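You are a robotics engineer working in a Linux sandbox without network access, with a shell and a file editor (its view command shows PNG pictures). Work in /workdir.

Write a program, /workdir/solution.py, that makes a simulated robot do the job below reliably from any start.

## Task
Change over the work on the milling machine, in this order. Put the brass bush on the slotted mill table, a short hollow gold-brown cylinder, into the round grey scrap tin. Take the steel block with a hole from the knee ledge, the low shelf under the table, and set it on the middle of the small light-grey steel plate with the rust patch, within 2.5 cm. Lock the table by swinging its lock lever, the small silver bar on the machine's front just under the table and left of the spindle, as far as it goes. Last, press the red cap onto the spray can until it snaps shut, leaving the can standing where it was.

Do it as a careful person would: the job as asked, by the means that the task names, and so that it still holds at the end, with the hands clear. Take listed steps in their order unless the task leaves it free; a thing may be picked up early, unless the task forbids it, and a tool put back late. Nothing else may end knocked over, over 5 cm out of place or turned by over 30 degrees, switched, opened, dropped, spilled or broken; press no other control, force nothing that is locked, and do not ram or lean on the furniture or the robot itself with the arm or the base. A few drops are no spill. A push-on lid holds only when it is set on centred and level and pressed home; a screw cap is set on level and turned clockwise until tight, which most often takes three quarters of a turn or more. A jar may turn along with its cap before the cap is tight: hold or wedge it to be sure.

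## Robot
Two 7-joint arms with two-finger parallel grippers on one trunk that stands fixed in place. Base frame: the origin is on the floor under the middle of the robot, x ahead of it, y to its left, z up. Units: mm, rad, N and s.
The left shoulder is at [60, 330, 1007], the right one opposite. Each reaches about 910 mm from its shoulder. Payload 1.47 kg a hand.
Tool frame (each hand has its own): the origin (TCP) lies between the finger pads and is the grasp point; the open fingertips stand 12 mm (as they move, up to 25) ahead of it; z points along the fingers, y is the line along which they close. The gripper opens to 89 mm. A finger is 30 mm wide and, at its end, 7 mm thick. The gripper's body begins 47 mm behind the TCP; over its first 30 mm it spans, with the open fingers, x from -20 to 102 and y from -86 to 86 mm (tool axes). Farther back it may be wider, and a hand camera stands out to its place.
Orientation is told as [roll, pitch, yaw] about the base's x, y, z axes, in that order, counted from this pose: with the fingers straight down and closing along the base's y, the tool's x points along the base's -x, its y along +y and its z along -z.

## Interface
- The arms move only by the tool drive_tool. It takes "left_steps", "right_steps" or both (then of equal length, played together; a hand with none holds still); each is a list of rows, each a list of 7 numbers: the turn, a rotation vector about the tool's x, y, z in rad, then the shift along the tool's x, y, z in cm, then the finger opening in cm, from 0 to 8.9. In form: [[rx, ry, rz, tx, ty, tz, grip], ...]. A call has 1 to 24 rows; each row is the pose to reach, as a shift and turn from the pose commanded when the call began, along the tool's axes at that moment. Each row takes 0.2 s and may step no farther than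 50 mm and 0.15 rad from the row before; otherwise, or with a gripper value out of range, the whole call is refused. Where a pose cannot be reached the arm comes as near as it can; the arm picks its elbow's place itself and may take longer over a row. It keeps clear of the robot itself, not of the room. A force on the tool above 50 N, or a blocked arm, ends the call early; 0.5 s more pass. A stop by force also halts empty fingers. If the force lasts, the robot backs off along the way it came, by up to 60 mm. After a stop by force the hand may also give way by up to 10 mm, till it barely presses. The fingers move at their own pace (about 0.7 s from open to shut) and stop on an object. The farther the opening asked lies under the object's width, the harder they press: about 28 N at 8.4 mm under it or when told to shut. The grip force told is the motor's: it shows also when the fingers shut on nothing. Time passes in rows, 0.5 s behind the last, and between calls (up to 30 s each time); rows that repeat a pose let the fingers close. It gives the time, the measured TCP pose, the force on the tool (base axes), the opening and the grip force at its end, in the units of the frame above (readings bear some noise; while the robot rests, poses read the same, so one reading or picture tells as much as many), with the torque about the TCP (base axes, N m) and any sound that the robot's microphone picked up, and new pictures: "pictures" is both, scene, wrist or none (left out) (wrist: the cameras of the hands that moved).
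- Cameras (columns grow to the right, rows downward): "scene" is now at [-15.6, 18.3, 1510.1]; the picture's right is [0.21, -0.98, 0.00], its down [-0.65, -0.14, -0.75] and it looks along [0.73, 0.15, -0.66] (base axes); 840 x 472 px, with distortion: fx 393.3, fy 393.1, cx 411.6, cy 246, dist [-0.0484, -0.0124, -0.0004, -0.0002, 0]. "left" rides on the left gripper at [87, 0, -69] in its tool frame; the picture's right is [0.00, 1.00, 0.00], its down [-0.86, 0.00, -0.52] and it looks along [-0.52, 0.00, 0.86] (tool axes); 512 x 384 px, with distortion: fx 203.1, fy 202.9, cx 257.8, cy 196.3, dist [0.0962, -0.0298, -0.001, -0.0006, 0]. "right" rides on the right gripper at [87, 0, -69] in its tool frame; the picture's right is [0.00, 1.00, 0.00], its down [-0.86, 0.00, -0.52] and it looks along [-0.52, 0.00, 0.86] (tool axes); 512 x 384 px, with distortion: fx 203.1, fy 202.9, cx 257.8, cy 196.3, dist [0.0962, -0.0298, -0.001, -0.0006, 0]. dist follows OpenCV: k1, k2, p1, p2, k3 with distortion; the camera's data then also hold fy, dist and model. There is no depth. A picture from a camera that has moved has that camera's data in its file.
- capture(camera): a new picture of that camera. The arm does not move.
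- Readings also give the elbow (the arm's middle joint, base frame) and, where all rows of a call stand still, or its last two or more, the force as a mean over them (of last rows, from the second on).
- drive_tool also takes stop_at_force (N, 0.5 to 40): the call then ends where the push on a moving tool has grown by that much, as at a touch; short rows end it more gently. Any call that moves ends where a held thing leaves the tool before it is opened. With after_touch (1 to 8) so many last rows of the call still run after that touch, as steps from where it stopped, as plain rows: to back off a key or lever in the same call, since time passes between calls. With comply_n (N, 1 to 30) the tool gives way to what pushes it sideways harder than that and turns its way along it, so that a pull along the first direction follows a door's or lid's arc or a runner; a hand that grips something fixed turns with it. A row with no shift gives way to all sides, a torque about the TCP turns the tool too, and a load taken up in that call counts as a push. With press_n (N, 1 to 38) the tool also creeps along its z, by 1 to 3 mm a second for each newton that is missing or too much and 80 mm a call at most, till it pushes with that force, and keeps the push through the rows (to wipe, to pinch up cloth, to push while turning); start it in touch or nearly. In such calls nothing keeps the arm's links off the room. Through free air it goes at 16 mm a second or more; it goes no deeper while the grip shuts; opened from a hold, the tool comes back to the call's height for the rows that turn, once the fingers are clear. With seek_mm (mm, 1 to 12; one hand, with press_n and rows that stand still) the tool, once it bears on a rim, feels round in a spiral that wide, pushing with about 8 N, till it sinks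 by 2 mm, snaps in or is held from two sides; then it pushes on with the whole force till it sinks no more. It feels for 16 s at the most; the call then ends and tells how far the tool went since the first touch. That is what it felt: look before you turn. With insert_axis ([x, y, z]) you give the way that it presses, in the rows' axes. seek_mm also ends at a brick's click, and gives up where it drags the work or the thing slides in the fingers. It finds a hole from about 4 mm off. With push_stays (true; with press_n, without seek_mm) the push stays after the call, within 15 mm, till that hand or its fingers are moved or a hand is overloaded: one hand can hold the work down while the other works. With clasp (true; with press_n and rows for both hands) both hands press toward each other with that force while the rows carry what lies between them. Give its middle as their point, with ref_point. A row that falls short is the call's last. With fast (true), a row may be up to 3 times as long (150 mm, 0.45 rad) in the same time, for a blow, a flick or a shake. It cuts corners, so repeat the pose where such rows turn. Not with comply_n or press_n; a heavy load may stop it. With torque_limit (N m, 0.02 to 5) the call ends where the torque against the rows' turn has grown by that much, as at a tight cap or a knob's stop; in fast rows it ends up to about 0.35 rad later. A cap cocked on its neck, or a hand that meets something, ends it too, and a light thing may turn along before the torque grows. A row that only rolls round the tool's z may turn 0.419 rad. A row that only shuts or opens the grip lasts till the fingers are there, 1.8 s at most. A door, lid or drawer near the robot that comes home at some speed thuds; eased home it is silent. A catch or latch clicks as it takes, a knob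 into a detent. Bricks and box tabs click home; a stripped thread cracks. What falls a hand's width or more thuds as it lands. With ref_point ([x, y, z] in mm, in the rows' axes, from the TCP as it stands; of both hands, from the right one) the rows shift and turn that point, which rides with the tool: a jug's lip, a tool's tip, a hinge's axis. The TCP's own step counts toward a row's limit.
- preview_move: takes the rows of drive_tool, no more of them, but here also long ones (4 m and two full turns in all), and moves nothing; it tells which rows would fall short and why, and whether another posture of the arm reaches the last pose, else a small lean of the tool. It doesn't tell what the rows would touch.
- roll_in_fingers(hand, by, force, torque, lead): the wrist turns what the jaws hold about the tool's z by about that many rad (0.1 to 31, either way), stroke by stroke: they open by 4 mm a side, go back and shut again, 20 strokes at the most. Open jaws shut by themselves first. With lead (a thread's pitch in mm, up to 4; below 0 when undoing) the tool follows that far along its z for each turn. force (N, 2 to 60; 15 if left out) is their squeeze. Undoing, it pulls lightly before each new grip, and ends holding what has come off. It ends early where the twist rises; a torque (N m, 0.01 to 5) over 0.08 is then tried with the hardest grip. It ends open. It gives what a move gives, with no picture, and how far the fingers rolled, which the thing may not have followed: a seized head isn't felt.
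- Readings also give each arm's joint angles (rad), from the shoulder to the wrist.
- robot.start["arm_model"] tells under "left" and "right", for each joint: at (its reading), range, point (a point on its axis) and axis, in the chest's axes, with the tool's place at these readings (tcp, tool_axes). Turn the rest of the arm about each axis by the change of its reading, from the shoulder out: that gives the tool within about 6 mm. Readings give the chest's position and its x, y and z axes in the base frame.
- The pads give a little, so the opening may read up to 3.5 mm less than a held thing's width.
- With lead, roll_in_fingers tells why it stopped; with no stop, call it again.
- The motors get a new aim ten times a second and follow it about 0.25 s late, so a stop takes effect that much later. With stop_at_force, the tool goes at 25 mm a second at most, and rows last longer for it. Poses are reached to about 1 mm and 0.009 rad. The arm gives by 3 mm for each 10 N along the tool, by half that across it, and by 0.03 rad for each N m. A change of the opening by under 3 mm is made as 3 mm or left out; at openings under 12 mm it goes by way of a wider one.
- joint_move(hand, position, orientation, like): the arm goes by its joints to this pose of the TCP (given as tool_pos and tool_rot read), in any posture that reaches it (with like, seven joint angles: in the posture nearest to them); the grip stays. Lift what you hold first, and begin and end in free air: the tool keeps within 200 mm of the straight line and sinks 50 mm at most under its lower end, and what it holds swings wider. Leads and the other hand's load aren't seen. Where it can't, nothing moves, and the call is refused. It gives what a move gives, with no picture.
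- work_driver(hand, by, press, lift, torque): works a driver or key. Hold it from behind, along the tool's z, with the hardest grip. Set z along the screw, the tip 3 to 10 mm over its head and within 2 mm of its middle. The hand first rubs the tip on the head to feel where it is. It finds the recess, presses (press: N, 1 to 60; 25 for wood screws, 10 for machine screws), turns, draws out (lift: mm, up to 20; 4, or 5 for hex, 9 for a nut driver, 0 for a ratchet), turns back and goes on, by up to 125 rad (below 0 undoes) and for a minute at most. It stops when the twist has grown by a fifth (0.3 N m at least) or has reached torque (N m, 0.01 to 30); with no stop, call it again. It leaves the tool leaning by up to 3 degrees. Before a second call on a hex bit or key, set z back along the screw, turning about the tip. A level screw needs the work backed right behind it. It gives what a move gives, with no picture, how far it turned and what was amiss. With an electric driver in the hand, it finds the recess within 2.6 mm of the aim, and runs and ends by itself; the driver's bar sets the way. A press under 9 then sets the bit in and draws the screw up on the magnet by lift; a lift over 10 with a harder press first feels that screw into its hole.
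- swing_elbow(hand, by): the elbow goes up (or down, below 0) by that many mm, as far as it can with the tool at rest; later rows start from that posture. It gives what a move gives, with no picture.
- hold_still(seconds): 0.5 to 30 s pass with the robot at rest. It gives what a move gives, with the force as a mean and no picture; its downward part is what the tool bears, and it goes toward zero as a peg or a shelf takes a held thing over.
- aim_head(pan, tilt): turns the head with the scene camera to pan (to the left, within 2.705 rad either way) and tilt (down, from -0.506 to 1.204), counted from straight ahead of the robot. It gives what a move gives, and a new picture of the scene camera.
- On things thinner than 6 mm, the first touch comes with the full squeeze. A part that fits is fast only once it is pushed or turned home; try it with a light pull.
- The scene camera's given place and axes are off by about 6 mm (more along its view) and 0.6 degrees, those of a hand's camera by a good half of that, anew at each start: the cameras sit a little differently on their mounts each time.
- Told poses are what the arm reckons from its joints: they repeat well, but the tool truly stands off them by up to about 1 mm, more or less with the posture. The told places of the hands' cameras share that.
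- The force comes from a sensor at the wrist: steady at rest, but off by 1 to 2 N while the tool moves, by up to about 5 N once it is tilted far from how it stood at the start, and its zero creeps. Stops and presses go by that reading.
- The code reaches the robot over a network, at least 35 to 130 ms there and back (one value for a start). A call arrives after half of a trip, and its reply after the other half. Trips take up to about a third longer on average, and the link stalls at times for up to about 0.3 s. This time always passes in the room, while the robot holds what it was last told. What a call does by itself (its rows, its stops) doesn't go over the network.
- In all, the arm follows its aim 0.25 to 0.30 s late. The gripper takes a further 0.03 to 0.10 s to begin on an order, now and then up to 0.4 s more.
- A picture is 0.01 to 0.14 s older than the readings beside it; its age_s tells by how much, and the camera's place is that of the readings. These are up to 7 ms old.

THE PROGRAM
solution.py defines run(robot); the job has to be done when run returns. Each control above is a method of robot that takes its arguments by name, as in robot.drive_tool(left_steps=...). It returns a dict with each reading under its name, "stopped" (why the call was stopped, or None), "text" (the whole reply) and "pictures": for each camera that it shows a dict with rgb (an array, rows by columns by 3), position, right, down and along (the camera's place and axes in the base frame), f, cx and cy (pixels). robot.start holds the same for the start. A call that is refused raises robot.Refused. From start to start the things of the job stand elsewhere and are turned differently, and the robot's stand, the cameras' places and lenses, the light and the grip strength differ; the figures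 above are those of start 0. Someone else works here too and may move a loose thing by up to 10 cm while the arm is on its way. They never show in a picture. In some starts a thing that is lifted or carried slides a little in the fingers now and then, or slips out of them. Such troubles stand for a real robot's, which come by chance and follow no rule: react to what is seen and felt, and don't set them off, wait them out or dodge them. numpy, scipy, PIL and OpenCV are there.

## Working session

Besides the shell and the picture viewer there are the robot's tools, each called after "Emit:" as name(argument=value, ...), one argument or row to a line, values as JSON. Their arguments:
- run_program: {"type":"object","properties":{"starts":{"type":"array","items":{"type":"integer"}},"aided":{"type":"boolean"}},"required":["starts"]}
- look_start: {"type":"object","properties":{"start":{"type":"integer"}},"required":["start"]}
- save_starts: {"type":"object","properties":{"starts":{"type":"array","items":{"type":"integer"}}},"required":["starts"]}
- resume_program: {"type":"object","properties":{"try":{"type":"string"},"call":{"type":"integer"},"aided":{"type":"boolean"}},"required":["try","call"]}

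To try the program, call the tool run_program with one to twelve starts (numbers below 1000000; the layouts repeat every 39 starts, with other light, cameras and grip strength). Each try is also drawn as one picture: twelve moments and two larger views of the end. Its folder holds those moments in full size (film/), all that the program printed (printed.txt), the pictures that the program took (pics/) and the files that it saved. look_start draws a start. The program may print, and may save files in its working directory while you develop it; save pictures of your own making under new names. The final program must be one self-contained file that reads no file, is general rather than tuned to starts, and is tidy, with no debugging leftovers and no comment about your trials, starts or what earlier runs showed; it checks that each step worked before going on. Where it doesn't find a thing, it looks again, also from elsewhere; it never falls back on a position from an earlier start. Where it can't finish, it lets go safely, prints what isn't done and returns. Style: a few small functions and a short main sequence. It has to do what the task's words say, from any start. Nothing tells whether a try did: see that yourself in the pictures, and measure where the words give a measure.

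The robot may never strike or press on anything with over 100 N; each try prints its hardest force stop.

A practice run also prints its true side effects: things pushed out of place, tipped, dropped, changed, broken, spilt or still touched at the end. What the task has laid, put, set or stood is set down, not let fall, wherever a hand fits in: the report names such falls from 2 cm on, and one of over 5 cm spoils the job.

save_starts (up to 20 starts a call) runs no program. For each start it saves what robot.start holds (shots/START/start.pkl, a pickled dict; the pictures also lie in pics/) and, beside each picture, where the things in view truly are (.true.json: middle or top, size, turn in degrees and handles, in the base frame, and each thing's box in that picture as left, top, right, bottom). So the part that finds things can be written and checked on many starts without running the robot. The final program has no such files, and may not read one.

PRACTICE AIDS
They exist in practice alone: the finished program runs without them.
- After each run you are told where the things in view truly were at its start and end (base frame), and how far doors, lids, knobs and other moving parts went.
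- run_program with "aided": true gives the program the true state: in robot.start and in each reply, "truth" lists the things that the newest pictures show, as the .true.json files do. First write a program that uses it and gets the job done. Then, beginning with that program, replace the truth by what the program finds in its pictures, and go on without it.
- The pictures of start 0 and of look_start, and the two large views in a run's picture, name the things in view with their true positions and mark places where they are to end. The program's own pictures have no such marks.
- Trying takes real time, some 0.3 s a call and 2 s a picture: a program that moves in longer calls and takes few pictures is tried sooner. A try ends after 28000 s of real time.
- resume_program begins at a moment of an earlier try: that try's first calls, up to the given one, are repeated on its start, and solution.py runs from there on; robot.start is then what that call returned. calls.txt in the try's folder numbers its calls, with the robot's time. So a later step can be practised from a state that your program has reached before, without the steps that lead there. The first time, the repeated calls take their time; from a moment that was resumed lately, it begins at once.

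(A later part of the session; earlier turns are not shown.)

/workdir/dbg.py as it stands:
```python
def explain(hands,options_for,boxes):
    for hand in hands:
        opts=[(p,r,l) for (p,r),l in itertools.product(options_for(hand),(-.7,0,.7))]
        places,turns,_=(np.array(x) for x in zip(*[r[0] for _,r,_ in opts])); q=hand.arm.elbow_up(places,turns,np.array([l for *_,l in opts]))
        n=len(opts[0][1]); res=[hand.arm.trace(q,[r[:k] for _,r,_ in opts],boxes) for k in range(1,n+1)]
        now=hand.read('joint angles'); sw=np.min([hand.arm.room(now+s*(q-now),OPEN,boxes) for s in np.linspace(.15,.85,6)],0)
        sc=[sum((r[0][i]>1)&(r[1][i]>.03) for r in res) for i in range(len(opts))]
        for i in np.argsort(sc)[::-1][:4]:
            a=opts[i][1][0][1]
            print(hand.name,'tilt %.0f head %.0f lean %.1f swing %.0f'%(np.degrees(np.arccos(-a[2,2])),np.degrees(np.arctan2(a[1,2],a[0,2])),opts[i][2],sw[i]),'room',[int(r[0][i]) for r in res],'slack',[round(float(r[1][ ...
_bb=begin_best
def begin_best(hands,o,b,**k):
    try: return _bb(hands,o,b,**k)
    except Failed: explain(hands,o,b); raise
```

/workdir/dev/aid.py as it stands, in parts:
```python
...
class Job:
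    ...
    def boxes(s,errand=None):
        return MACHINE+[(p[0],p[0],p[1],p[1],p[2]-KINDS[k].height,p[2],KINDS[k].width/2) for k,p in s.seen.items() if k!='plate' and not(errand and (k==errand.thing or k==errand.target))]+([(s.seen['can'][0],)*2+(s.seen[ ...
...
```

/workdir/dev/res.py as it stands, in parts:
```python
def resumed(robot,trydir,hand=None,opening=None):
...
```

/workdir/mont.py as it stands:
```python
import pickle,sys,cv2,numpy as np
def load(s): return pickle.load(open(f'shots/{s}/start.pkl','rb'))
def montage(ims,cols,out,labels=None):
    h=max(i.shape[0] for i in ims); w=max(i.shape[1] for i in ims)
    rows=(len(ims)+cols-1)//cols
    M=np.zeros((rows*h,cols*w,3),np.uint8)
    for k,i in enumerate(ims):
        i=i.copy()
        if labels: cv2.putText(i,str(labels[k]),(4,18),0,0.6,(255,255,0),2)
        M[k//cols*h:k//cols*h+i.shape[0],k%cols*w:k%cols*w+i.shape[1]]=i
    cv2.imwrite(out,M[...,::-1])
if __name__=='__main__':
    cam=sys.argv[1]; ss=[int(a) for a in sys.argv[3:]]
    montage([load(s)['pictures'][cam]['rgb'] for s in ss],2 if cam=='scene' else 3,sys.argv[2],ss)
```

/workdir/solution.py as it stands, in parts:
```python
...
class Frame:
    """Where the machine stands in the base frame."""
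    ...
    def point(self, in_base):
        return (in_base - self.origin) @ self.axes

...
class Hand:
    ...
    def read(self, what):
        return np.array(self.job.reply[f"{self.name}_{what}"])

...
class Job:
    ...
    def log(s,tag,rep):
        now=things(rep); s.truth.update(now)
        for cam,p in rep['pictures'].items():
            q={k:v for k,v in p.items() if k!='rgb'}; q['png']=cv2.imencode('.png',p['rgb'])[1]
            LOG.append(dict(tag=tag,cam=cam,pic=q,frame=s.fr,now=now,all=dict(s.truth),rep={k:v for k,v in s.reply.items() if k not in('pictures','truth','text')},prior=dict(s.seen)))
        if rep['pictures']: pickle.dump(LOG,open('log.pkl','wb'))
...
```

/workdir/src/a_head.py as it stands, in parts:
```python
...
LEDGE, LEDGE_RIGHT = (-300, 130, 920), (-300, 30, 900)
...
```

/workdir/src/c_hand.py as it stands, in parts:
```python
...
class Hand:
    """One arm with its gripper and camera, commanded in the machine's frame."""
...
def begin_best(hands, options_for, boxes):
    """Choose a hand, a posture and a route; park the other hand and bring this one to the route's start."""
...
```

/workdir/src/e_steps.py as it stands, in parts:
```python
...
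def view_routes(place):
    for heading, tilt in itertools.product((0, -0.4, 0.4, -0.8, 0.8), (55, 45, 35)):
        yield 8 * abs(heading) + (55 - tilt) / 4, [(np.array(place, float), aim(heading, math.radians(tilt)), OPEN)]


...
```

Emit:
run_program(
  starts=[5,10,12,13,14,15,16,17,20,7],
  aided=true,
)

```text
start 5: the program ran to its end; ended at 247 s after 168 calls; force stops 0; side effects: none; picture: runs/017_start5/film.png
truly, at the start (base frame, mm): blind bush middle [715.0, 176.0, 978.0], turned -90.0 degrees; scrap tin middle [759.0, 377.0, 970.0], turned 163.0 degrees; half-chamfered steel block middle [586.0, 174.0, 747.0], turned -38.0 degrees; steel plate middle [715.0, 176.0, 948.0], turned -90.0 degrees; table lock lever middle [620.0, 165.0, 815.0], turned to 0.0 degrees (shut 0.0, open 70.0); penetrating oil can middle [665.0, -257.0, 1021.0], turned -63.0 degrees; quill lock lever middle [743.0, -98.0, 1332.0], turned to 0.0 degrees (shut 0.0, open 80.0); quill middle [775.0, 30.0, 1292.0], slid to -0.0 (shut 0.0, open 60.0); spindle middle [775.0, 30.0, 1168.0], turned to 0.0 degrees (shut 0.0, open 360.0); lid middle [655.0, -130.0, 963.0], turned -90.0 degrees
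truly, at the end (base frame, mm): blind bush middle [759.0, 377.0, 974.0], turned -75.0 degrees; scrap tin middle [759.0, 377.0, 970.0], turned 163.0 degrees; half-chamfered steel block middle [717.0, 176.0, 974.0], turned -14.0 degrees; steel plate middle [715.0, 176.0, 948.0], turned -90.0 degrees; table lock lever middle [620.0, 172.0, 806.0], turned to 70.0 degrees (shut 0.0, open 70.0); penetrating oil can middle [664.0, -257.0, 1021.0], turned -63.0 degrees; raw steel block middle [335.0, -840.0, 922.0], turned -98.0 degrees; green tray middle [100.0, -920.0, 914.0], turned -89.0 degrees; raw steel block middle [335.0, -920.0, 922.0], turned -95.0 degrees; raw steel block middle [423.0, -840.0, 922.0], turned -89.0 degrees; plug gauge middle [-76.0, -849.0, 908.0], turned -75.0 degrees; red tray middle [380.0, -920.0, 914.0], turned -91.0 degrees; raw steel block middle [423.0, -920.0, 922.0], turned -86.0 degrees
truly, parts that move: table lock lever turns from 0 (shut) to 70 (open) degrees: 0 at the start, 0 to 70 on the way, 70 at the end; quill lock lever turns from 0 (shut) to 80 (open) degrees: 0 at the start, 0 to 0 on the way, 0 at the end; quill slides from 0 (shut) to 60 (open) mm: -0 at the start, -0 to -0 on the way, -0 at the end; spindle turns from 0 (shut) to 360 (open) degrees: 0 at the start, 0 to 0 on the way, 0 at the end; saddle lock lever turns from 0 (shut) to 70 (open) degrees: 0 at the start, 0 to 0 on the way, 0 at the end; mill table slides from -60 (shut) to 60 (open) mm: 0 at the start, 0 to 0 on the way, 0 at the end; saddle slides from -20 (shut) to 40 (open) mm: 0 at the start, 0 to 0 on the way, 0 at the end; left table handwheel turns from 0 (shut) to 360 (open) degrees: 0 at the start, 0 to 0 on the way, 0 at the end
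scrap_bush: the left hand did not get through (stopped in row 5 (left hand): the held thing left the tool; the commanded pose is now the measured one)
left held block [-12.4  -0.4   7.2] tilt 14 w 42.0
left held block [-12.9  -0.4   6.4] tilt 14 w 42.0
All done.

start 10: the program ran to its end; ended at 258 s after 170 calls; force stops 0; side effects: none; picture: runs/017_start10/film.png
truly, at the start (base frame, mm): blind bush middle [602.0, 206.0, 978.0], turned -90.0 degrees; scrap tin middle [587.0, 401.0, 970.0], turned -173.0 degrees; half-chamfered steel block middle [492.0, 165.0, 746.0], turned -76.0 degrees; steel plate middle [602.0, 206.0, 948.0], turned -90.0 degrees; table lock lever middle [570.0, 165.0, 815.0], turned to 0.0 degrees (shut 0.0, open 70.0); penetrating oil can middle [713.0, -165.0, 1021.0], turned 113.0 degrees; mains switch middle [558.0, -25.0, 1422.0], turned to 90.0 degrees (shut 0.0, open 90.0); quill lock lever middle [693.0, -98.0, 1332.0], turned to 0.0 degrees (shut 0.0, open 80.0); lid middle [605.0, -130.0, 963.0], turned -90.0 degrees; quill middle [725.0, 30.0, 1292.0], slid to -0.0 (shut 0.0, open 60.0); spindle middle [725.0, 30.0, 1168.0], turned to 0.0 degrees (shut 0.0, open 360.0)
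truly, at the end (base frame, mm): blind bush middle [587.0, 401.0, 974.0], turned -72.0 degrees; scrap tin middle [587.0, 401.0, 970.0], turned -173.0 degrees; half-chamfered steel block middle [603.0, 206.0, 974.0], turned -45.0 degrees; steel plate middle [602.0, 206.0, 948.0], turned -90.0 degrees; table lock lever middle [570.0, 172.0, 806.0], turned to 70.0 degrees (shut 0.0, open 70.0); penetrating oil can middle [711.0, -166.0, 1021.0], turned 113.0 degrees; green tray middle [50.0, -920.0, 914.0], turned -89.0 degrees
truly, parts that move: table lock lever turns from 0 (shut) to 70 (open) degrees: 0 at the start, 0 to 70 on the way, 70 at the end; mains switch turns from 0 (shut) to 90 (open) degrees: 90 at the start, 90 to 90 on the way, 90 at the end; quill lock lever turns from 0 (shut) to 80 (open) degrees: 0 at the start, 0 to 0 on the way, 0 at the end; quill slides from 0 (shut) to 60 (open) mm: -0 at the start, -0 to -0 on the way, -0 at the end; spindle turns from 0 (shut) to 360 (open) degrees: 0 at the start, 0 to 0 on the way, 0 at the end; saddle lock lever turns from 0 (shut) to 70 (open) degrees: 0 at the start, 0 to 0 on the way, 0 at the end; mill table slides from -60 (shut) to 60 (open) mm: 0 at the start, 0 to 0 on the way, 0 at the end; orange air gun trigger turns from 0 (shut) to 14 (open) degrees: -0 at the start, -0 to -0 on the way, -0 at the end
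look bush [-123.   176.  1001.    -1.6] [ -92.   176.  1001.    -1.6] 0 t 30.9
set_block: the right hand did not get through (stopped in row 5 (right hand): the held thing left the tool; the commanded pose is now the measured one)
All done.

start 12: the program ran to its end; ended at 195 s after 135 calls; force stops 0; side effects: none; picture: runs/017_start12/film.png
truly, at the start (base frame, mm): blind bush middle [665.0, 254.0, 978.0], turned -90.0 degrees; scrap tin middle [645.0, 403.0, 970.0], turned -90.0 degrees; half-chamfered steel block middle [532.0, 170.0, 747.0], turned 63.0 degrees; steel plate middle [665.0, 254.0, 948.0], turned -90.0 degrees; table lock lever middle [570.0, 165.0, 815.0], turned to 0.0 degrees (shut 0.0, open 70.0); penetrating oil can middle [708.0, -255.0, 1021.0], turned 174.0 degrees; lid middle [605.0, -130.0, 963.0], turned -90.0 degrees; quill middle [725.0, 30.0, 1292.0], slid to -0.0 (shut 0.0, open 60.0)
truly, at the end (base frame, mm): blind bush middle [644.0, 403.0, 974.0], turned -71.0 degrees; scrap tin middle [645.0, 403.0, 970.0], turned -90.0 degrees; half-chamfered steel block middle [665.0, 254.0, 974.0], turned 134.0 degrees; steel plate middle [665.0, 254.0, 948.0], turned -90.0 degrees; table lock lever middle [570.0, 172.0, 806.0], turned to 70.0 degrees (shut 0.0, open 70.0); penetrating oil can middle [708.0, -255.0, 1021.0], turned 174.0 degrees; green tray middle [50.0, -920.0, 914.0], turned -89.0 degrees
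truly, parts that move: table lock lever turns from 0 (shut) to 70 (open) degrees: 0 at the start, 0 to 70 on the way, 70 at the end; quill slides from 0 (shut) to 60 (open) mm: -0 at the start, -0 to -0 on the way, -0 at the end; saddle lock lever turns from 0 (shut) to 70 (open) degrees: 0 at the start, 0 to 0 on the way, 0 at the end; spindle turns from 0 (shut) to 360 (open) degrees: 0 at the start, 0 to 0 on the way, 0 at the end; mill table slides from -60 (shut) to 60 (open) mm: 0 at the start, 0 to 0 on the way, 0 at the end; orange air gun trigger turns from 0 (shut) to 14 (open) degrees: -0 at the start, -0 to -0 on the way, -0 at the end; saddle slides from -20 (shut) to 40 (open) mm: 0 at the start, 0 to 0 on the way, 0 at the end; left table handwheel turns from 0 (shut) to 360 (open) degrees: 0 at the start, 0 to 0 on the way, 0 at the end
All done.

start 13: the program ran to its end; ended at 260 s after 170 calls; force stops 0; side effects: none; picture: runs/017_start13/film.png
truly, at the start (base frame, mm): blind bush middle [665.0, 242.0, 978.0], turned -90.0 degrees; scrap tin middle [643.0, 384.0, 970.0], turned 30.0 degrees; half-chamfered steel block middle [492.0, 165.0, 746.0], turned -76.0 degrees; steel plate middle [665.0, 242.0, 948.0], turned -90.0 degrees; table lock lever middle [570.0, 165.0, 815.0], turned to 0.0 degrees (shut 0.0, open 70.0); penetrating oil can middle [694.0, -276.0, 1021.0], turned -155.0 degrees; lid middle [605.0, -130.0, 963.0], turned -90.0 degrees; quill middle [725.0, 30.0, 1292.0], slid to -0.0 (shut 0.0, open 60.0); spindle middle [725.0, 30.0, 1168.0], turned to 0.0 degrees (shut 0.0, open 360.0)
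truly, at the end (base frame, mm): blind bush middle [643.0, 384.0, 974.0], turned -76.0 degrees; scrap tin middle [643.0, 384.0, 970.0], turned 29.0 degrees; half-chamfered steel block middle [665.0, 243.0, 974.0], turned -46.0 degrees; steel plate middle [665.0, 242.0, 948.0], turned -90.0 degrees; table lock lever middle [570.0, 172.0, 806.0], turned to 70.0 degrees (shut 0.0, open 70.0); penetrating oil can middle [693.0, -276.0, 1021.0], turned -155.0 degrees; green tray middle [50.0, -920.0, 914.0], turned -89.0 degrees; red tray middle [330.0, -920.0, 914.0], turned -91.0 degrees
truly, parts that move: table lock lever turns from 0 (shut) to 70 (open) degrees: 0 at the start, 0 to 70 on the way, 70 at the end; quill slides from 0 (shut) to 60 (open) mm: -0 at the start, -0 to -0 on the way, -0 at the end; spindle turns from 0 (shut) to 360 (open) degrees: 0 at the start, 0 to 0 on the way, 0 at the end; saddle lock lever turns from 0 (shut) to 70 (open) degrees: 0 at the start, 0 to 0 on the way, 0 at the end; mill table slides from -60 (shut) to 60 (open) mm: 0 at the start, 0 to 0 on the way, 0 at the end; orange air gun trigger turns from 0 (shut) to 14 (open) degrees: -0 at the start, -0 to -0 on the way, -0 at the end; saddle slides from -20 (shut) to 40 (open) mm: 0 at the start, 0 to 0 on the way, 0 at the end; left table handwheel turns from 0 (shut) to 360 (open) degrees: 0 at the start, 0 to 0 on the way, 0 at the end
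set_block: the right hand did not get through (stopped in row 7 (right hand): the held thing left the tool; the commanded pose is now the measured one)
All done.

start 14: the program ran to its end; ended at 219 s after 148 calls; force stops 0; side effects: none; picture: runs/017_start14/film.png
truly, at the start (base frame, mm): blind bush middle [665.0, 233.0, 978.0], turned -90.0 degrees; scrap tin middle [708.0, 398.0, 970.0], turned 101.0 degrees; half-chamfered steel block middle [542.0, 173.0, 747.0], turned 33.0 degrees; steel plate middle [665.0, 233.0, 948.0], turned -90.0 degrees; table lock lever middle [570.0, 165.0, 815.0], turned to 0.0 degrees (shut 0.0, open 70.0); penetrating oil can middle [633.0, -223.0, 1021.0], turned 125.0 degrees; lid middle [605.0, -130.0, 963.0], turned -90.0 degrees; quill lock lever middle [693.0, -98.0, 1332.0], turned to 0.0 degrees (shut 0.0, open 80.0); spindle middle [725.0, 30.0, 1168.0], turned to 0.0 degrees (shut 0.0, open 360.0); quill middle [725.0, 30.0, 1292.0], slid to -0.0 (shut 0.0, open 60.0)
truly, at the end (base frame, mm): blind bush middle [707.0, 399.0, 974.0], turned -75.0 degrees; scrap tin middle [708.0, 398.0, 970.0], turned 101.0 degrees; half-chamfered steel block middle [664.0, 234.0, 974.0], turned 43.0 degrees; steel plate middle [665.0, 233.0, 948.0], turned -90.0 degrees; table lock lever middle [570.0, 172.0, 806.0], turned to 70.0 degrees (shut 0.0, open 70.0); penetrating oil can middle [633.0, -223.0, 1021.0], turned 125.0 degrees; green tray middle [50.0, -920.0, 914.0], turned -89.0 degrees; plug gauge middle [-126.0, -849.0, 908.0], turned -75.0 degrees
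truly, parts that move: table lock lever turns from 0 (shut) to 70 (open) degrees: 0 at the start, 0 to 70 on the way, 70 at the end; quill lock lever turns from 0 (shut) to 80 (open) degrees: 0 at the start, 0 to 0 on the way, 0 at the end; spindle turns from 0 (shut) to 360 (open) degrees: 0 at the start, 0 to 0 on the way, 0 at the end; quill slides from 0 (shut) to 60 (open) mm: -0 at the start, -0 to -0 on the way, -0 at the end; mill table slides from -60 (shut) to 60 (open) mm: 0 at the start, 0 to 0 on the way, 0 at the end; saddle lock lever turns from 0 (shut) to 70 (open) degrees: 0 at the start, 0 to 0 on the way, 0 at the end; orange air gun trigger turns from 0 (shut) to 14 (open) degrees: -0 at the start, -0 to -0 on the way, -0 at the end; saddle slides from -20 (shut) to 40 (open) mm: 0 at the start, 0 to 0 on the way, 0 at the end
All done.

start 15: the program ran to its end; ended at 243 s after 161 calls; force stops 0; side effects: none; picture: runs/017_start15/film.png
truly, at the start (base frame, mm): blind bush middle [665.0, 230.0, 978.0], turned -90.0 degrees; scrap tin middle [682.0, 366.0, 970.0], turned -140.0 degrees; half-chamfered steel block middle [524.0, 175.0, 746.0], turned -75.0 degrees; steel plate middle [665.0, 230.0, 948.0], turned -90.0 degrees; table lock lever middle [570.0, 165.0, 815.0], turned to 0.0 degrees (shut 0.0, open 70.0); penetrating oil can middle [643.0, -238.0, 1021.0], turned 80.0 degrees; mains switch middle [558.0, -25.0, 1422.0], turned to 90.0 degrees (shut 0.0, open 90.0); speed dial middle [558.0, -25.0, 1475.0], turned to 0.0 degrees (shut -50.0, open 50.0); quill lock lever middle [693.0, -98.0, 1332.0], turned to 0.0 degrees (shut 0.0, open 80.0); lid middle [605.0, -130.0, 963.0], turned -90.0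 degrees; spindle middle [725.0, 30.0, 1168.0], turned to 0.0 degrees (shut 0.0, open 360.0); quill middle [725.0, 30.0, 1292.0], slid to -0.0 (shut 0.0, open 60.0)
truly, at the end (base frame, mm): blind bush middle [683.0, 366.0, 974.0], turned -79.0 degrees; scrap tin middle [682.0, 366.0, 970.0], turned -140.0 degrees; half-chamfered steel block middle [665.0, 230.0, 974.0], turned -47.0 degrees; steel plate middle [665.0, 230.0, 948.0], turned -90.0 degrees; table lock lever middle [570.0, 172.0, 806.0], turned to 70.0 degrees (shut 0.0, open 70.0); penetrating oil can middle [642.0, -238.0, 1021.0], turned 80.0 degrees; green tray middle [50.0, -920.0, 914.0], turned -89.0 degrees
truly, parts that move: table lock lever turns from 0 (shut) to 70 (open) degrees: 0 at the start, 0 to 70 on the way, 70 at the end; mains switch turns from 0 (shut) to 90 (open) degrees: 90 at the start, 90 to 90 on the way, 90 at the end; speed dial turns from -50 (shut) to 50 (open) degrees: 0 at the start, 0 to 0 on the way, 0 at the end; quill lock lever turns from 0 (shut) to 80 (open) degrees: 0 at the start, 0 to 0 on the way, 0 at the end; spindle turns from 0 (shut) to 360 (open) degrees: 0 at the start, 0 to 0 on the way, 0 at the end; quill slides from 0 (shut) to 60 (open) mm: -0 at the start, -0 to -0 on the way, -0 at the end; mill table slides from -60 (shut) to 60 (open) mm: 0 at the start, 0 to 0 on the way, 0 at the end; saddle lock lever turns from 0 (shut) to 70 (open) degrees: 0 at the start, 0 to 0 on the way, 0 at the end
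scrap_bush: the fingers shut to 0 mm, not on the bush
All done.

start 16: the program ran to its end; ended at 223 s after 144 calls; force stops 0; side effects: none; picture: runs/017_start16/film.png
truly, at the start (base frame, mm): blind bush middle [665.0, 227.0, 978.0], turned -90.0 degrees; scrap tin middle [713.0, 375.0, 970.0], turned 97.0 degrees; half-chamfered steel block middle [520.0, 172.0, 746.0], turned 81.0 degrees; steel plate middle [665.0, 227.0, 948.0], turned -90.0 degrees; table lock lever middle [570.0, 165.0, 815.0], turned to 0.0 degrees (shut 0.0, open 70.0); penetrating oil can middle [621.0, -224.0, 1021.0], turned 177.0 degrees; mains switch middle [558.0, -25.0, 1422.0], turned to 90.0 degrees (shut 0.0, open 90.0); speed dial middle [558.0, -25.0, 1475.0], turned to 0.0 degrees (shut -50.0, open 50.0); lid middle [605.0, -130.0, 963.0], turned -90.0 degrees; quill lock lever middle [693.0, -98.0, 1332.0], turned to 0.0 degrees (shut 0.0, open 80.0); spindle middle [725.0, 30.0, 1168.0], turned to 0.0 degrees (shut 0.0, open 360.0); stop button middle [561.0, -55.0, 1540.0], slid to -0.0 (shut 0.0, open 5.0); quill middle [725.0, 30.0, 1292.0], slid to -0.0 (shut 0.0, open 60.0); start button middle [561.0, 5.0, 1540.0], slid to -0.0 (shut 0.0, open 5.0)
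truly, at the end (base frame, mm): blind bush middle [713.0, 376.0, 974.0], turned -76.0 degrees; scrap tin middle [713.0, 376.0, 970.0], turned 97.0 degrees; half-chamfered steel block middle [663.0, 228.0, 974.0], turned 133.0 degrees; steel plate middle [665.0, 227.0, 948.0], turned -90.0 degrees; table lock lever middle [570.0, 172.0, 806.0], turned to 70.0 degrees (shut 0.0, open 70.0); penetrating oil can middle [621.0, -223.0, 1021.0], turned 177.0 degrees; raw steel block middle [373.0, -840.0, 922.0], turned -89.0 degrees; green tray middle [50.0, -920.0, 914.0], turned -89.0 degrees; red tray middle [330.0, -920.0, 914.0], turned -91.0 degrees
truly, parts that move: table lock lever turns from 0 (shut) to 70 (open) degrees: 0 at the start, 0 to 70 on the way, 70 at the end; mains switch turns from 0 (shut) to 90 (open) degrees: 90 at the start, 90 to 90 on the way, 90 at the end; speed dial turns from -50 (shut) to 50 (open) degrees: 0 at the start, 0 to 0 on the way, 0 at the end; quill lock lever turns from 0 (shut) to 80 (open) degrees: 0 at the start, 0 to 0 on the way, 0 at the end; spindle turns from 0 (shut) to 360 (open) degrees: 0 at the start, 0 to 0 on the way, 0 at the end; stop button slides from 0 (shut) to 5 (open) mm: -0 at the start, -0 to -0 on the way, -0 at the end; quill slides from 0 (shut) to 60 (open) mm: -0 at the start, -0 to -0 on the way, -0 at the end; start button slides from 0 (shut) to 5 (open) mm: -0 at the start, -0 to -0 on the way, -0 at the end
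All done.

start 17: the program ran to its end; ended at 233 s after 162 calls; force stops 0; side effects: none; picture: runs/017_start17/film.png
truly, at the start (base frame, mm): blind bush middle [615.0, 287.0, 978.0], turned -90.0 degrees; scrap tin middle [637.0, 401.0, 970.0], turned 179.0 degrees; half-chamfered steel block middle [442.0, 215.0, 746.0], turned -76.0 degrees; steel plate middle [615.0, 287.0, 948.0], turned -90.0 degrees; table lock lever middle [520.0, 215.0, 815.0], turned to 0.0 degrees (shut 0.0, open 70.0); penetrating oil can middle [633.0, -194.0, 1021.0], turned -162.0 degrees; mains switch middle [508.0, 25.0, 1422.0], turned to 90.0 degrees (shut 0.0, open 90.0); speed dial middle [508.0, 25.0, 1475.0], turned to 0.0 degrees (shut -50.0, open 50.0); quill lock lever middle [643.0, -48.0, 1332.0], turned to 0.0 degrees (shut 0.0, open 80.0); quill middle [675.0, 80.0, 1292.0], slid to -0.0 (shut 0.0, open 60.0); lid middle [555.0, -80.0, 963.0], turned -90.0 degrees; spindle middle [675.0, 80.0, 1168.0], turned to 0.0 degrees (shut 0.0, open 360.0)
truly, at the end (base frame, mm): blind bush middle [636.0, 402.0, 974.0], turned -78.0 degrees; scrap tin middle [637.0, 401.0, 970.0], turned 179.0 degrees; half-chamfered steel block middle [442.0, 215.0, 746.0], turned -76.0 degrees; steel plate middle [615.0, 287.0, 948.0], turned -90.0 degrees; table lock lever middle [520.0, 215.0, 815.0], turned to 0.0 degrees (shut 0.0, open 70.0); penetrating oil can middle [633.0, -194.0, 1021.0], turned -162.0 degrees; raw steel block middle [235.0, -790.0, 922.0], turned -98.0 degrees; red tray middle [280.0, -870.0, 914.0], turned -91.0 degrees; green tray middle [0.0, -870.0, 914.0], turned -89.0 degrees; plug gauge middle [-176.0, -799.0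, 908.0], turned -75.0 degrees
truly, parts that move: table lock lever turns from 0 (shut) to 70 (open) degrees: 0 at the start, 0 to 0 on the way, 0 at the end; mains switch turns from 0 (shut) to 90 (open) degrees: 90 at the start, 90 to 90 on the way, 90 at the end; speed dial turns from -50 (shut) to 50 (open) degrees: 0 at the start, 0 to 0 on the way, 0 at the end; quill lock lever turns from 0 (shut) to 80 (open) degrees: 0 at the start, 0 to 0 on the way, 0 at the end; quill slides from 0 (shut) to 60 (open) mm: -0 at the start, -0 to -0 on the way, -0 at the end; spindle turns from 0 (shut) to 360 (open) degrees: 0 at the start, 0 to 0 on the way, 0 at the end; saddle lock lever turns from 0 (shut) to 70 (open) degrees: 0 at the start, 0 to 0 on the way, 0 at the end; right table handwheel turns from 0 (shut) to 360 (open) degrees: 0 at the start, 0 to 0 on the way, 0 at the end
set_block: no free way for the right arm
set_block: no free way for the right arm
set_block: no free way for the right arm
set_block: no free way for the right arm
Not done: block onto the plate; lock the table; cap onto the can

start 20: the program ran to its end; ended at 236 s after 171 calls; force stops 0; side effects: none; picture: runs/017_start20/film.png
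truly, at the start (base frame, mm): blind bush middle [643.0, -298.0, 978.0], turned -135.0 degrees; scrap tin middle [825.0, -264.0, 970.0], turned -48.0 degrees; half-chamfered steel block middle [465.0, -231.0, 746.0], turned -121.0 degrees; steel plate middle [643.0, -298.0, 948.0], turned -135.0 degrees; table lock lever middle [520.0, -286.0, 815.0], turned to 0.0 degrees (shut 0.0, open 70.0); penetrating oil can middle [298.0, -620.0, 1021.0], turned -94.0 degrees; mains switch middle [377.0, -412.0, 1422.0], turned to 90.0 degrees (shut 0.0, open 90.0); quill middle [534.0, -491.0, 1292.0], slid to -0.0 (shut 0.0, open 60.0); spindle middle [534.0, -491.0, 1168.0], turned to 0.0 degrees (shut 0.0, open 360.0); lid middle [336.0, -520.0, 963.0], turned -135.0 degrees
truly, at the end (base frame, mm): blind bush middle [824.0, -264.0, 974.0], turned -133.0 degrees; scrap tin middle [824.0, -264.0, 970.0], turned -48.0 degrees; half-chamfered steel block middle [644.0, -298.0, 974.0], turned -87.0 degrees; steel plate middle [643.0, -298.0, 948.0], turned -135.0 degrees; table lock lever middle [525.0, -282.0, 806.0], turned to 70.0 degrees (shut 0.0, open 70.0); penetrating oil can middle [298.0, -620.0, 1021.0], turned -94.0 degrees; flat file middle [252.0, -783.0, 947.0], turned -139.0 degrees; right table handwheel middle [137.0, -823.0, 858.0], turned to 0.0 degrees (shut 0.0, open 360.0)
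truly, parts that move: table lock lever turns from 0 (shut) to 70 (open) degrees: 0 at the start, 0 to 70 on the way, 70 at the end; mains switch turns from 0 (shut) to 90 (open) degrees: 90 at the start, 90 to 90 on the way, 90 at the end; quill slides from 0 (shut) to 60 (open) mm: -0 at the start, -0 to -0 on the way, -0 at the end; spindle turns from 0 (shut) to 360 (open) degrees: 0 at the start, 0 to 0 on the way, 0 at the end; saddle lock lever turns from 0 (shut) to 70 (open) degrees: 0 at the start, 0 to 0 on the way, 0 at the end; orange air gun trigger turns from 0 (shut) to 14 (open) degrees: -0 at the start, -0 to -0 on the way, -0 at the end; mill table slides from -60 (shut) to 60 (open) mm: 0 at the start, 0 to 0 on the way, 0 at the end; saddle slides from -20 (shut) to 40 (open) mm: 0 at the start, 0 to 0 on the way, 0 at the end
cap_can: no free way for the left arm
cap_can: no free way for the left arm
cap_can: no free way for the left arm
cap_can: no free way for the left arm
Not done: cap onto the can

start 7: the program ran to its end; ended at 238 s after 156 calls; force stops 0; side effects: none; picture: runs/017_start7/film.png
truly, at the start (base frame, mm): blind bush middle [608.0, -311.0, 978.0], turned -135.0 degrees; scrap tin middle [733.0, -246.0, 970.0], turned -157.0 degrees; half-chamfered steel block middle [498.0, -260.0, 746.0], turned 143.0 degrees; steel plate middle [608.0, -311.0, 948.0], turned -135.0 degrees; table lock lever middle [555.0, -322.0, 815.0], turned to 0.0 degrees (shut 0.0, open 70.0); penetrating oil can middle [367.0, -755.0, 1021.0], turned 83.0 degrees; mains switch middle [413.0, -448.0, 1422.0], turned to 90.0 degrees (shut 0.0, open 90.0); speed dial middle [413.0, -448.0, 1475.0], turned to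 0.0 degrees (shut -50.0, open 50.0); quill middle [569.0, -527.0, 1292.0], slid to -0.0 (shut 0.0, open 60.0); spindle middle [569.0, -527.0, 1168.0], turned to 0.0 degrees (shut 0.0, open 360.0); lid middle [371.0, -555.0, 963.0], turned -135.0 degrees; feed lever middle [205.0, -696.0, 1587.0], turned to -0.0 degrees (shut 0.0, open 66.0)
truly, at the end (base frame, mm): blind bush middle [734.0, -245.0, 974.0], turned -130.0 degrees; scrap tin middle [733.0, -246.0, 970.0], turned -157.0 degrees; half-chamfered steel block middle [608.0, -310.0, 974.0], turned -178.0 degrees; steel plate middle [608.0, -311.0, 948.0], turned -135.0 degrees; table lock lever middle [560.0, -317.0, 806.0], turned to 70.0 degrees (shut 0.0, open 70.0); penetrating oil can middle [366.0, -754.0, 1021.0], turned 83.0 degrees; flat file middle [287.0, -818.0, 947.0], turned -139.0 degrees; right table handwheel middle [172.0, -858.0, 858.0], turned to 0.0 degrees (shut 0.0, open 360.0)
truly, parts that move: table lock lever turns from 0 (shut) to 70 (open) degrees: 0 at the start, 0 to 70 on the way, 70 at the end; mains switch turns from 0 (shut) to 90 (open) degrees: 90 at the start, 90 to 90 on the way, 90 at the end; speed dial turns from -50 (shut) to 50 (open) degrees: 0 at the start, 0 to 0 on the way, 0 at the end; quill slides from 0 (shut) to 60 (open) mm: -0 at the start, -0 to -0 on the way, -0 at the end; spindle turns from 0 (shut) to 360 (open) degrees: 0 at the start, 0 to 0 on the way, 0 at the end; feed lever turns from 0 (shut) to 66 (open) degrees: -0 at the start, -0 to -0 on the way, -0 at the end; saddle lock lever turns from 0 (shut) to 70 (open) degrees: 0 at the start, 0 to 0 on the way, 0 at the end; mill table slides from -60 (shut) to 60 (open) mm: 0 at the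 start, 0 to 0 on the way, 0 at the end
All done.
```

```bash
cd /workdir && python t3.py 17 20 2>&1 | tail; grep -n joint_move runs/017_start17/calls.txt | sed -n '8,26p' | cut -c1-230; echo; tail -12 runs/017_start20/calls.txt | cut -c1-260
```

```text
start 17: <l 0.0><r 0.0>[4:103,79,127][2:184,55,127]<l 0.0><r 3.2>[2:127,65,90]<l 0.0><r inf>[1:90,90,91]bush left tilt 15; <l 0.0><r 3.2>[2:60,42,90]<l 6.4><r 0.0>[2:90,90,178][5:127,31,31]<l 8.1><r 5.2>[1:31,31,115]block right tilt 45; [2:33,33,62]right right <l 0.0><r 0.0>[2:66,66,140]<l 4.2><r 1.9>[1:140,92,92]cap right tilt 50; [2:42,32,127]All done.
    9 s
start 20: <l 3.2><r 2.6>[2:177,177,193][3:40,34,34]<l 0.0><r 0.0>[3:34,34,134]<l inf><r 3.0>[1:134,113,113]bush right tilt 30; <l 0.0><r 0.0>[2:58,57,134]<l 0.0><r 0.0>[1:134,112,112]<l 5.5><r 5.1>[1:112,86,115]block right tilt 45; [6:39,21,84][3:193,86,118]left left <l 3.2><r 2.6>[2:128,44,44]<l inf><r 7.4>[2:44,44,193][4:84,44,80]cap right tilt 50; [2:42,39,84]All done.
    11 s
10:10 20.6 s joint_move
13:13 26.6 s joint_move
35:35 54.5 s joint_move
36:36 56.0 s joint_move
39:39 59.6 s joint_move
40:40 61.1 s joint_move
41:41 63.0 s joint_move
42:42 65.5 s joint_move
43:43 67.1 s joint_move
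44:44 69.1 s joint_move
45:45 70.4 s joint_move
46:46 73.3 s joint_move
47:47 75.6 s joint_move
48:48 76.9 s joint_move
49:49 79.1 s joint_move
50:50 80.5 s joint_move
51:51 82.6 s joint_move
52:52 84.3 s joint_move
53:53 85.8 s joint_move

136 216.0 s joint_move
137 218.2 s joint_move
138 219.4 s drive_tool
139 220.9 s joint_move
140 222.6 s joint_move
141 224.5 s joint_move
142 226.7 s joint_move
143 228.2 s joint_move
144 229.9 s joint_move
145 231.7 s drive_tool
146 233.7 s joint_move
147 235.9 s joint_move
```

```bash
cd /workdir && ls runs/017_start17; sed -n '36,75p' runs/017_start17/calls.txt | tr '\n' ';' | cut -c1-1500; echo; cat > t7.py <<'EOF'
import sys,pickle
exec(open('solution.py').read())
from mont import load
for s in (17,20):
    L=pickle.load(open(f'runs/017_start{s}/log.pkl','rb'))
    st=load(s); fr=Frame(*L[0]['frame'])
    for e in L[-6:]:
        r=e['rep']; print(s,e['tag'],e['cam'],r['clock'],*[(n,np.round(fr.point(np.array(r[n+'_tool_pos']))),np.round(r[n+'_joint angles'],2)) for n in('left','right')])
EOF
python t7.py
```

```text
calls.txt
film
film.png
log.pkl
pics
printed.txt
solution.py
36 56.0 s joint_move;37 57.8 s drive_tool;38 57.9 s capture;39 59.6 s joint_move;40 61.1 s joint_move;41 63.0 s joint_move;42 65.5 s joint_move;43 67.1 s joint_move;44 69.1 s joint_move;45 70.4 s joint_move;46 73.3 s joint_move;47 75.6 s joint_move;48 76.9 s joint_move;49 79.1 s joint_move;50 80.5 s joint_move;51 82.6 s joint_move;52 84.3 s joint_move;53 85.8 s joint_move;54 88.1 s joint_move;55 89.8 s drive_tool;56 91.9 s joint_move;57 93.9 s joint_move;58 95.6 s joint_move;59 97.3 s joint_move;60 99.0 s joint_move;61 100.7 s joint_move;62 102.1 s joint_move;63 103.5 s drive_tool;64 103.7 s capture;65 105.3 s joint_move;66 106.8 s joint_move;67 108.6 s joint_move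;68 110.3 s joint_move;69 111.9 s joint_move;70 114.1 s joint_move;71 115.3 s joint_move;72 117.5 s joint_move;73 119.8 s joint_move;74 121.2 s joint_move;75 122.7 s joint_move;

17 look tin left 51.8 ('left', array([ -41.,  321., 1059.]), array([-0.02,  0.13, -0.11,  1.7 ,  0.02,  1.05, -0.01])) ('right', array([-503., -743., 1134.]), array([-1.27, -0.35,  0.02,  1.9 ,  0.  ,  1.65, -0.  ]))
17 look bush left 51.8 ('left', array([ -41.,  321., 1059.]), array([-0.02,  0.13, -0.11,  1.7 ,  0.02,  1.05, -0.01])) ('right', array([-503., -743., 1134.]), array([-1.27, -0.35,  0.02,  1.9 ,  0.  ,  1.65, -0.  ]))
17 scan left 57.8 ('left', array([-240.,  260., 1150.]), array([-0.01, -1.02, -0.02,  2.74,  0.03,  0.45, -0.05])) ('right', array([-503., -743., 1134.]), array([-1.27, -0.35,  0.02,  1.9 ,  0.  ,  1.65, -0.  ]))
17 scan left 103.5 ('left', array([-240.,  260., 1151.]), array([-0.02, -1.02, -0.01,  2.74,  0.04,  0.46, -0.05])) ('right', array([-504., -743., 1134.]), array([-1.27, -0.35,  0.02,  1.9 ,  0.  ,  1.65, -0.  ]))
17 scan left 146.9 ('left', array([-240.,  260., 1150.]), array([-0.02, -1.01, -0.01,  2.74,  0.04,  0.45, -0.05])) ('right', array([-504., -743., 1134.]), array([-1.26, -0.35,  0.01,  1.9 ,  0.  ,  1.65, -0.  ]))
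17 scan left 191.9 ('left', array([-240.,  260., 1150.]), array([-0.02, -1.01, -0.01,  2.74,  0.04,  0.45, -0.05])) ('right', array([-504., -743., 1134.]), array([-1.27, -0.35,  0.02,  1.9 ,  0.  ,  1.65, -0.  ]))
20 look plate right 102.1 ('left', array([-805.,  579., 1134.]), array([-0.43, -0.35, -0.03,  1.9 , -0.  ,  1.65,  0.  ])) ('right', array([-106.,  164., 1028.]), array([ 0.36, -0.28, -0.34,  2.5 , -0.4 ,  0.13,  0.31]))
20 held block right 102.1 ('left', array([-805.,  579., 1134.]), array([-0.43, -0.35, -0.03,  1.9 , -0.  ,  1.65,  0.  ])) ('right', array([-106.,  164., 1028.]), array([ 0.36, -0.28, -0.34,  2.5 , -0.4 ,  0.13,  0.31]))
20 look plate right 111.1 ('left', array([-805.,  579., 1134.]), array([-0.43, -0.35, -0.03,  1.9 , -0.  ,  1.65,  0.  ])) ('right', array([ -65.,  210., 1050.]), array([ 0.49, -0.1 , -0.44,  2.28, -0.17,  0.17,  0.13]))
20 look block right 111.1 ('left', array([-805.,  579., 1134.]), array([-0.43, -0.35, -0.03,  1.9 , -0.  ,  1.65,  0.  ])) ('right', array([ -65.,  210., 1050.]), array([ 0.49, -0.1 , -0.44,  2.28, -0.17,  0.17,  0.13]))
20 lever left 137.0 ('left', array([-254.,   93.,  847.]), array([ 0.33,  1.12,  0.84,  2.02, -0.04, -1.  , -0.77])) ('right', array([-338., -554., 1134.]), array([-1.96, -0.35, -0.05,  1.9 , -0.02,  1.65,  0.02]))
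20 lever left 171.5 ('left', array([-254.,   92.,  848.]), array([ 0.33,  1.12,  0.84,  2.02, -0.02, -0.98, -0.77])) ('right', array([-338., -554., 1134.]), array([-1.96, -0.35, -0.05,  1.9 , -0.02,  1.65,  0.02]))
```

```bash
cd /workdir && cat dev/res.py; cat > dev/x1.py <<'EOF'
def run(robot):
    job,_=resumed(robot,'runs/017_start17','left',89)
    L,R=job.hands; R.parked=True; L.parked=False
    _h=Hand.hop
    def hop(s,j):
        try: _h(s,j); print('ok',np.round(j,2))
        except robot.Refused as e: print('REF',np.round(j,2),str(e)[:300]); raise SystemExit
    Hand.hop=hop
    try: begin_best(job.hands, lambda hand: view_routes(LEDGE), job.boxes())
    except SystemExit: pass
EOF
cat src/a_head.py src/b_geom.py src/c_hand.py dev/aid.py src/e_steps.py dev/res.py dev/x1.py > solution.py
```

```text
def resumed(robot,trydir,hand=None,opening=None):
    st=pickle.load(open('/workdir/shots/0/start.pkl','rb')); robot.start.setdefault('arm_model',st['arm_model'])
    L=pickle.load(open(f'/workdir/runs/{trydir}/log.pkl','rb')); j=Job.__new__(Job)
    j.robot=robot; j.reply=robot.start; j.fr=L[0]['frame']; j.frame=Frame(*j.fr); j.hands=[Hand(j,n) for n in('left','right')]
    l=[l for l in L if l['rep']['clock']<=robot.start['clock']+.01][-1]; j.truth=l['all']; j.seen=l['prior']
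    for h in j.hands:
        h.parked=h.name!=hand
        if h.name==hand: h.opening=opening; mine=h
    return j,mine
def show(h,tag,*ks):
    j=h.job; r=j.reply
    print(tag,np.round(h.place,1),'F',np.round(h.force,1),(r['stopped'] or '')[:18],h.heard,end=' ')
    if ks:
        j.truth.update(things(j.robot.capture(camera=h.name)))
        for k in ks: t=j.truth[NAMES[k]]; print(k,[t[a] for a in('centre','tilt','now') if t.get(a) is not None][-1 if k=='lever' else 0:],end=' ')
    print()
```

Emit:
resume_program(
  try="017_start17",
  call=38,
  aided=true,
)

```text
start 17: the program crashed; ended at 58 s after 0 calls; force stops 0; side effects: none; picture: runs/018_start17/film.png
truly, at the start (base frame, mm): blind bush middle [615.0, 287.0, 978.0], turned -90.0 degrees; scrap tin middle [637.0, 401.0, 970.0], turned 179.0 degrees; half-chamfered steel block middle [442.0, 215.0, 746.0], turned -76.0 degrees; steel plate middle [615.0, 287.0, 948.0], turned -90.0 degrees; table lock lever middle [520.0, 215.0, 815.0], turned to 0.0 degrees (shut 0.0, open 70.0); penetrating oil can middle [633.0, -194.0, 1021.0], turned -162.0 degrees; mains switch middle [508.0, 25.0, 1422.0], turned to 90.0 degrees (shut 0.0, open 90.0); speed dial middle [508.0, 25.0, 1475.0], turned to 0.0 degrees (shut -50.0, open 50.0); quill lock lever middle [643.0, -48.0, 1332.0], turned to 0.0 degrees (shut 0.0, open 80.0); quill middle [675.0, 80.0, 1292.0], slid to -0.0 (shut 0.0, open 60.0); lid middle [555.0, -80.0, 963.0], turned -90.0 degrees; spindle middle [675.0, 80.0, 1168.0], turned to 0.0 degrees (shut 0.0, open 360.0)
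truly, at the end (base frame, mm): blind bush middle [636.0, 402.0, 974.0], turned -78.0 degrees; scrap tin middle [637.0, 401.0, 970.0], turned 179.0 degrees; half-chamfered steel block middle [442.0, 215.0, 746.0], turned -76.0 degrees; steel plate middle [615.0, 287.0, 948.0], turned -90.0 degrees; table lock lever middle [520.0, 215.0, 815.0], turned to 0.0 degrees (shut 0.0, open 70.0); penetrating oil can middle [633.0, -194.0, 1021.0], turned -162.0 degrees; raw steel block middle [235.0, -790.0, 922.0], turned -98.0 degrees; red tray middle [280.0, -870.0, 914.0], turned -91.0 degrees; green tray middle [0.0, -870.0, 914.0], turned -89.0 degrees; spindle middle [675.0, 80.0, 1168.0], turned to 0.0 degrees (shut 0.0, open 360.0); quill middle [675.0, 80.0, 1292.0], slid to -0.0 (shut 0.0, open 60.0); mill table middle [649.0, 104.0, 911.0], slid to 0.0 (shut -60.0, open 60.0); mains switch middle [508.0, 25.0, 1422.0], turned to 90.0 degrees (shut 0.0, open 90.0); plug gauge middle [-176.0, -799.0, 908.0], turned -75.0 degrees; left table handwheel middle [608.0, 635.0, 873.0], turned to 0.0 degrees (shut 0.0, open 360.0)
truly, parts that move: table lock lever turns from 0 (shut) to 70 (open) degrees: 0 at the start, 0 to 0 on the way, 0 at the end; mains switch turns from 0 (shut) to 90 (open) degrees: 90 at the start, 90 to 90 on the way, 90 at the end; speed dial turns from -50 (shut) to 50 (open) degrees: 0 at the start, 0 to 0 on the way, 0 at the end; quill lock lever turns from 0 (shut) to 80 (open) degrees: 0 at the start, 0 to 0 on the way, 0 at the end; quill slides from 0 (shut) to 60 (open) mm: -0 at the start, -0 to -0 on the way, -0 at the end; spindle turns from 0 (shut) to 360 (open) degrees: 0 at the start, 0 to 0 on the way, 0 at the end; saddle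 lock lever turns from 0 (shut) to 70 (open) degrees: 0 at the start, 0 to 0 on the way, 0 at the end; right table handwheel turns from 0 (shut) to 360 (open) degrees: 0 at the start, 0 to 0 on the way, 0 at the end
Traceback (most recent call last):
  File "solution.py", line 668, in run
    job,_=resumed(robot,'runs/017_start17','left',89)
          ~~~~~~~^^^^^^^^^^^^^^^^^^^^^^^^^^^^^^^^^^^^
  File "solution.py", line 653, in resumed
    L=pickle.load(open(f'/workdir/runs/{trydir}/log.pkl','rb')); j=Job.__new__(Job)
                  ~~~~^^^^^^^^^^^^^^^^^^^^^^^^^^^^^^^^^^^^^^^^
FileNotFoundError: [Errno 2] No such file or directory: '/workdir/runs/runs/017_start17/log.pkl'
```

```bash
cd /workdir && sed -i "s#'runs/017_start17'#'017_start17'#" dev/x1.py && cat src/a_head.py src/b_geom.py src/c_hand.py dev/aid.py src/e_steps.py dev/res.py dev/x1.py > solution.py
```

```text
(no output)
```

Emit:
resume_program(
  try="017_start17",
  call=38,
  aided=true,
)

```text
start 17: the program ran to its end; ended at 70 s after 7 calls; force stops 0; side effects: none; picture: runs/019_start17/film.png
truly, at the start (base frame, mm): blind bush middle [615.0, 287.0, 978.0], turned -90.0 degrees; scrap tin middle [637.0, 401.0, 970.0], turned 179.0 degrees; half-chamfered steel block middle [442.0, 215.0, 746.0], turned -76.0 degrees; steel plate middle [615.0, 287.0, 948.0], turned -90.0 degrees; table lock lever middle [520.0, 215.0, 815.0], turned to 0.0 degrees (shut 0.0, open 70.0); penetrating oil can middle [633.0, -194.0, 1021.0], turned -162.0 degrees; mains switch middle [508.0, 25.0, 1422.0], turned to 90.0 degrees (shut 0.0, open 90.0); speed dial middle [508.0, 25.0, 1475.0], turned to 0.0 degrees (shut -50.0, open 50.0); quill lock lever middle [643.0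, -48.0, 1332.0], turned to 0.0 degrees (shut 0.0, open 80.0); quill middle [675.0, 80.0, 1292.0], slid to -0.0 (shut 0.0, open 60.0); lid middle [555.0, -80.0, 963.0], turned -90.0 degrees; spindle middle [675.0, 80.0, 1168.0], turned to 0.0 degrees (shut 0.0, open 360.0)
truly, at the end (base frame, mm): blind bush middle [636.0, 402.0, 974.0], turned -78.0 degrees; scrap tin middle [637.0, 401.0, 970.0], turned 179.0 degrees; half-chamfered steel block middle [442.0, 215.0, 746.0], turned -76.0 degrees; steel plate middle [615.0, 287.0, 948.0], turned -90.0 degrees; table lock lever middle [520.0, 215.0, 815.0], turned to 0.0 degrees (shut 0.0, open 70.0); penetrating oil can middle [633.0, -194.0, 1021.0], turned -162.0 degrees; lid middle [555.0, -80.0, 963.0], turned -90.0 degrees; spindle middle [675.0, 80.0, 1168.0], turned to 0.0 degrees (shut 0.0, open 360.0); saddle lock lever middle [513.0, -122.0, 805.0], turned to 0.0 degrees (shut 0.0, open 70.0); air blow gun middle [452.0, 49.0, 739.0], turned -94.0 degrees; mill table middle [649.0, 104.0, 911.0], slid to 0.0 (shut -60.0, open 60.0); orange air gun trigger middle [467.0, 16.0, 738.0], turned to -0.0 degrees (shut 0.0, open 14.0); mains switch middle [508.0, 25.0, 1422.0], turned to 90.0 degrees (shut 0.0, open 90.0); quill lock lever middle [643.0, -48.0, 1332.0], turned to 0.0 degrees (shut 0.0, open 80.0); quill middle [675.0, 80.0, 1292.0], slid to -0.0 (shut 0.0, open 60.0); speed dial middle [508.0, 25.0, 1475.0], turned to 0.0 degrees (shut -50.0, open 50.0)
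truly, parts that move: table lock lever turns from 0 (shut) to 70 (open) degrees: 0 at the start, 0 to 0 on the way, 0 at the end; mains switch turns from 0 (shut) to 90 (open) degrees: 90 at the start, 90 to 90 on the way, 90 at the end; speed dial turns from -50 (shut) to 50 (open) degrees: 0 at the start, 0 to 0 on the way, 0 at the end; quill lock lever turns from 0 (shut) to 80 (open) degrees: 0 at the start, 0 to 0 on the way, 0 at the end; quill slides from 0 (shut) to 60 (open) mm: -0 at the start, -0 to -0 on the way, -0 at the end; spindle turns from 0 (shut) to 360 (open) degrees: 0 at the start, 0 to 0 on the way, 0 at the end; mill table slides from -60 (shut) to 60 (open) mm: 0 at the start, 0 to 0 on the way, 0 at the end; left table handwheel turns from 0 (shut) to 360 (open) degrees: 0 at the start, 0 to 0 on the way, 0 at the end
ok [-0.63 -0.68 -0.01  2.32  0.02  1.05 -0.02]
ok [-1.25 -0.35  0.    1.9   0.    1.65  0.  ]
ok [-0.5  -0.49  0.01  1.98  0.    1.7  -0.  ]
ok [ 0.27 -0.62  0.01  2.07  0.    1.75 -0.  ]
ok [ 1.04 -0.75  0.    2.15  0.    1.8   0.  ]
ok [ 1.06 -0.14  0.13  1.97 -0.65  1.45  1.04]
REF [ 1.08  0.47  0.27  1.79 -1.3   1.1   2.09] it found no way there; nothing moved
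```

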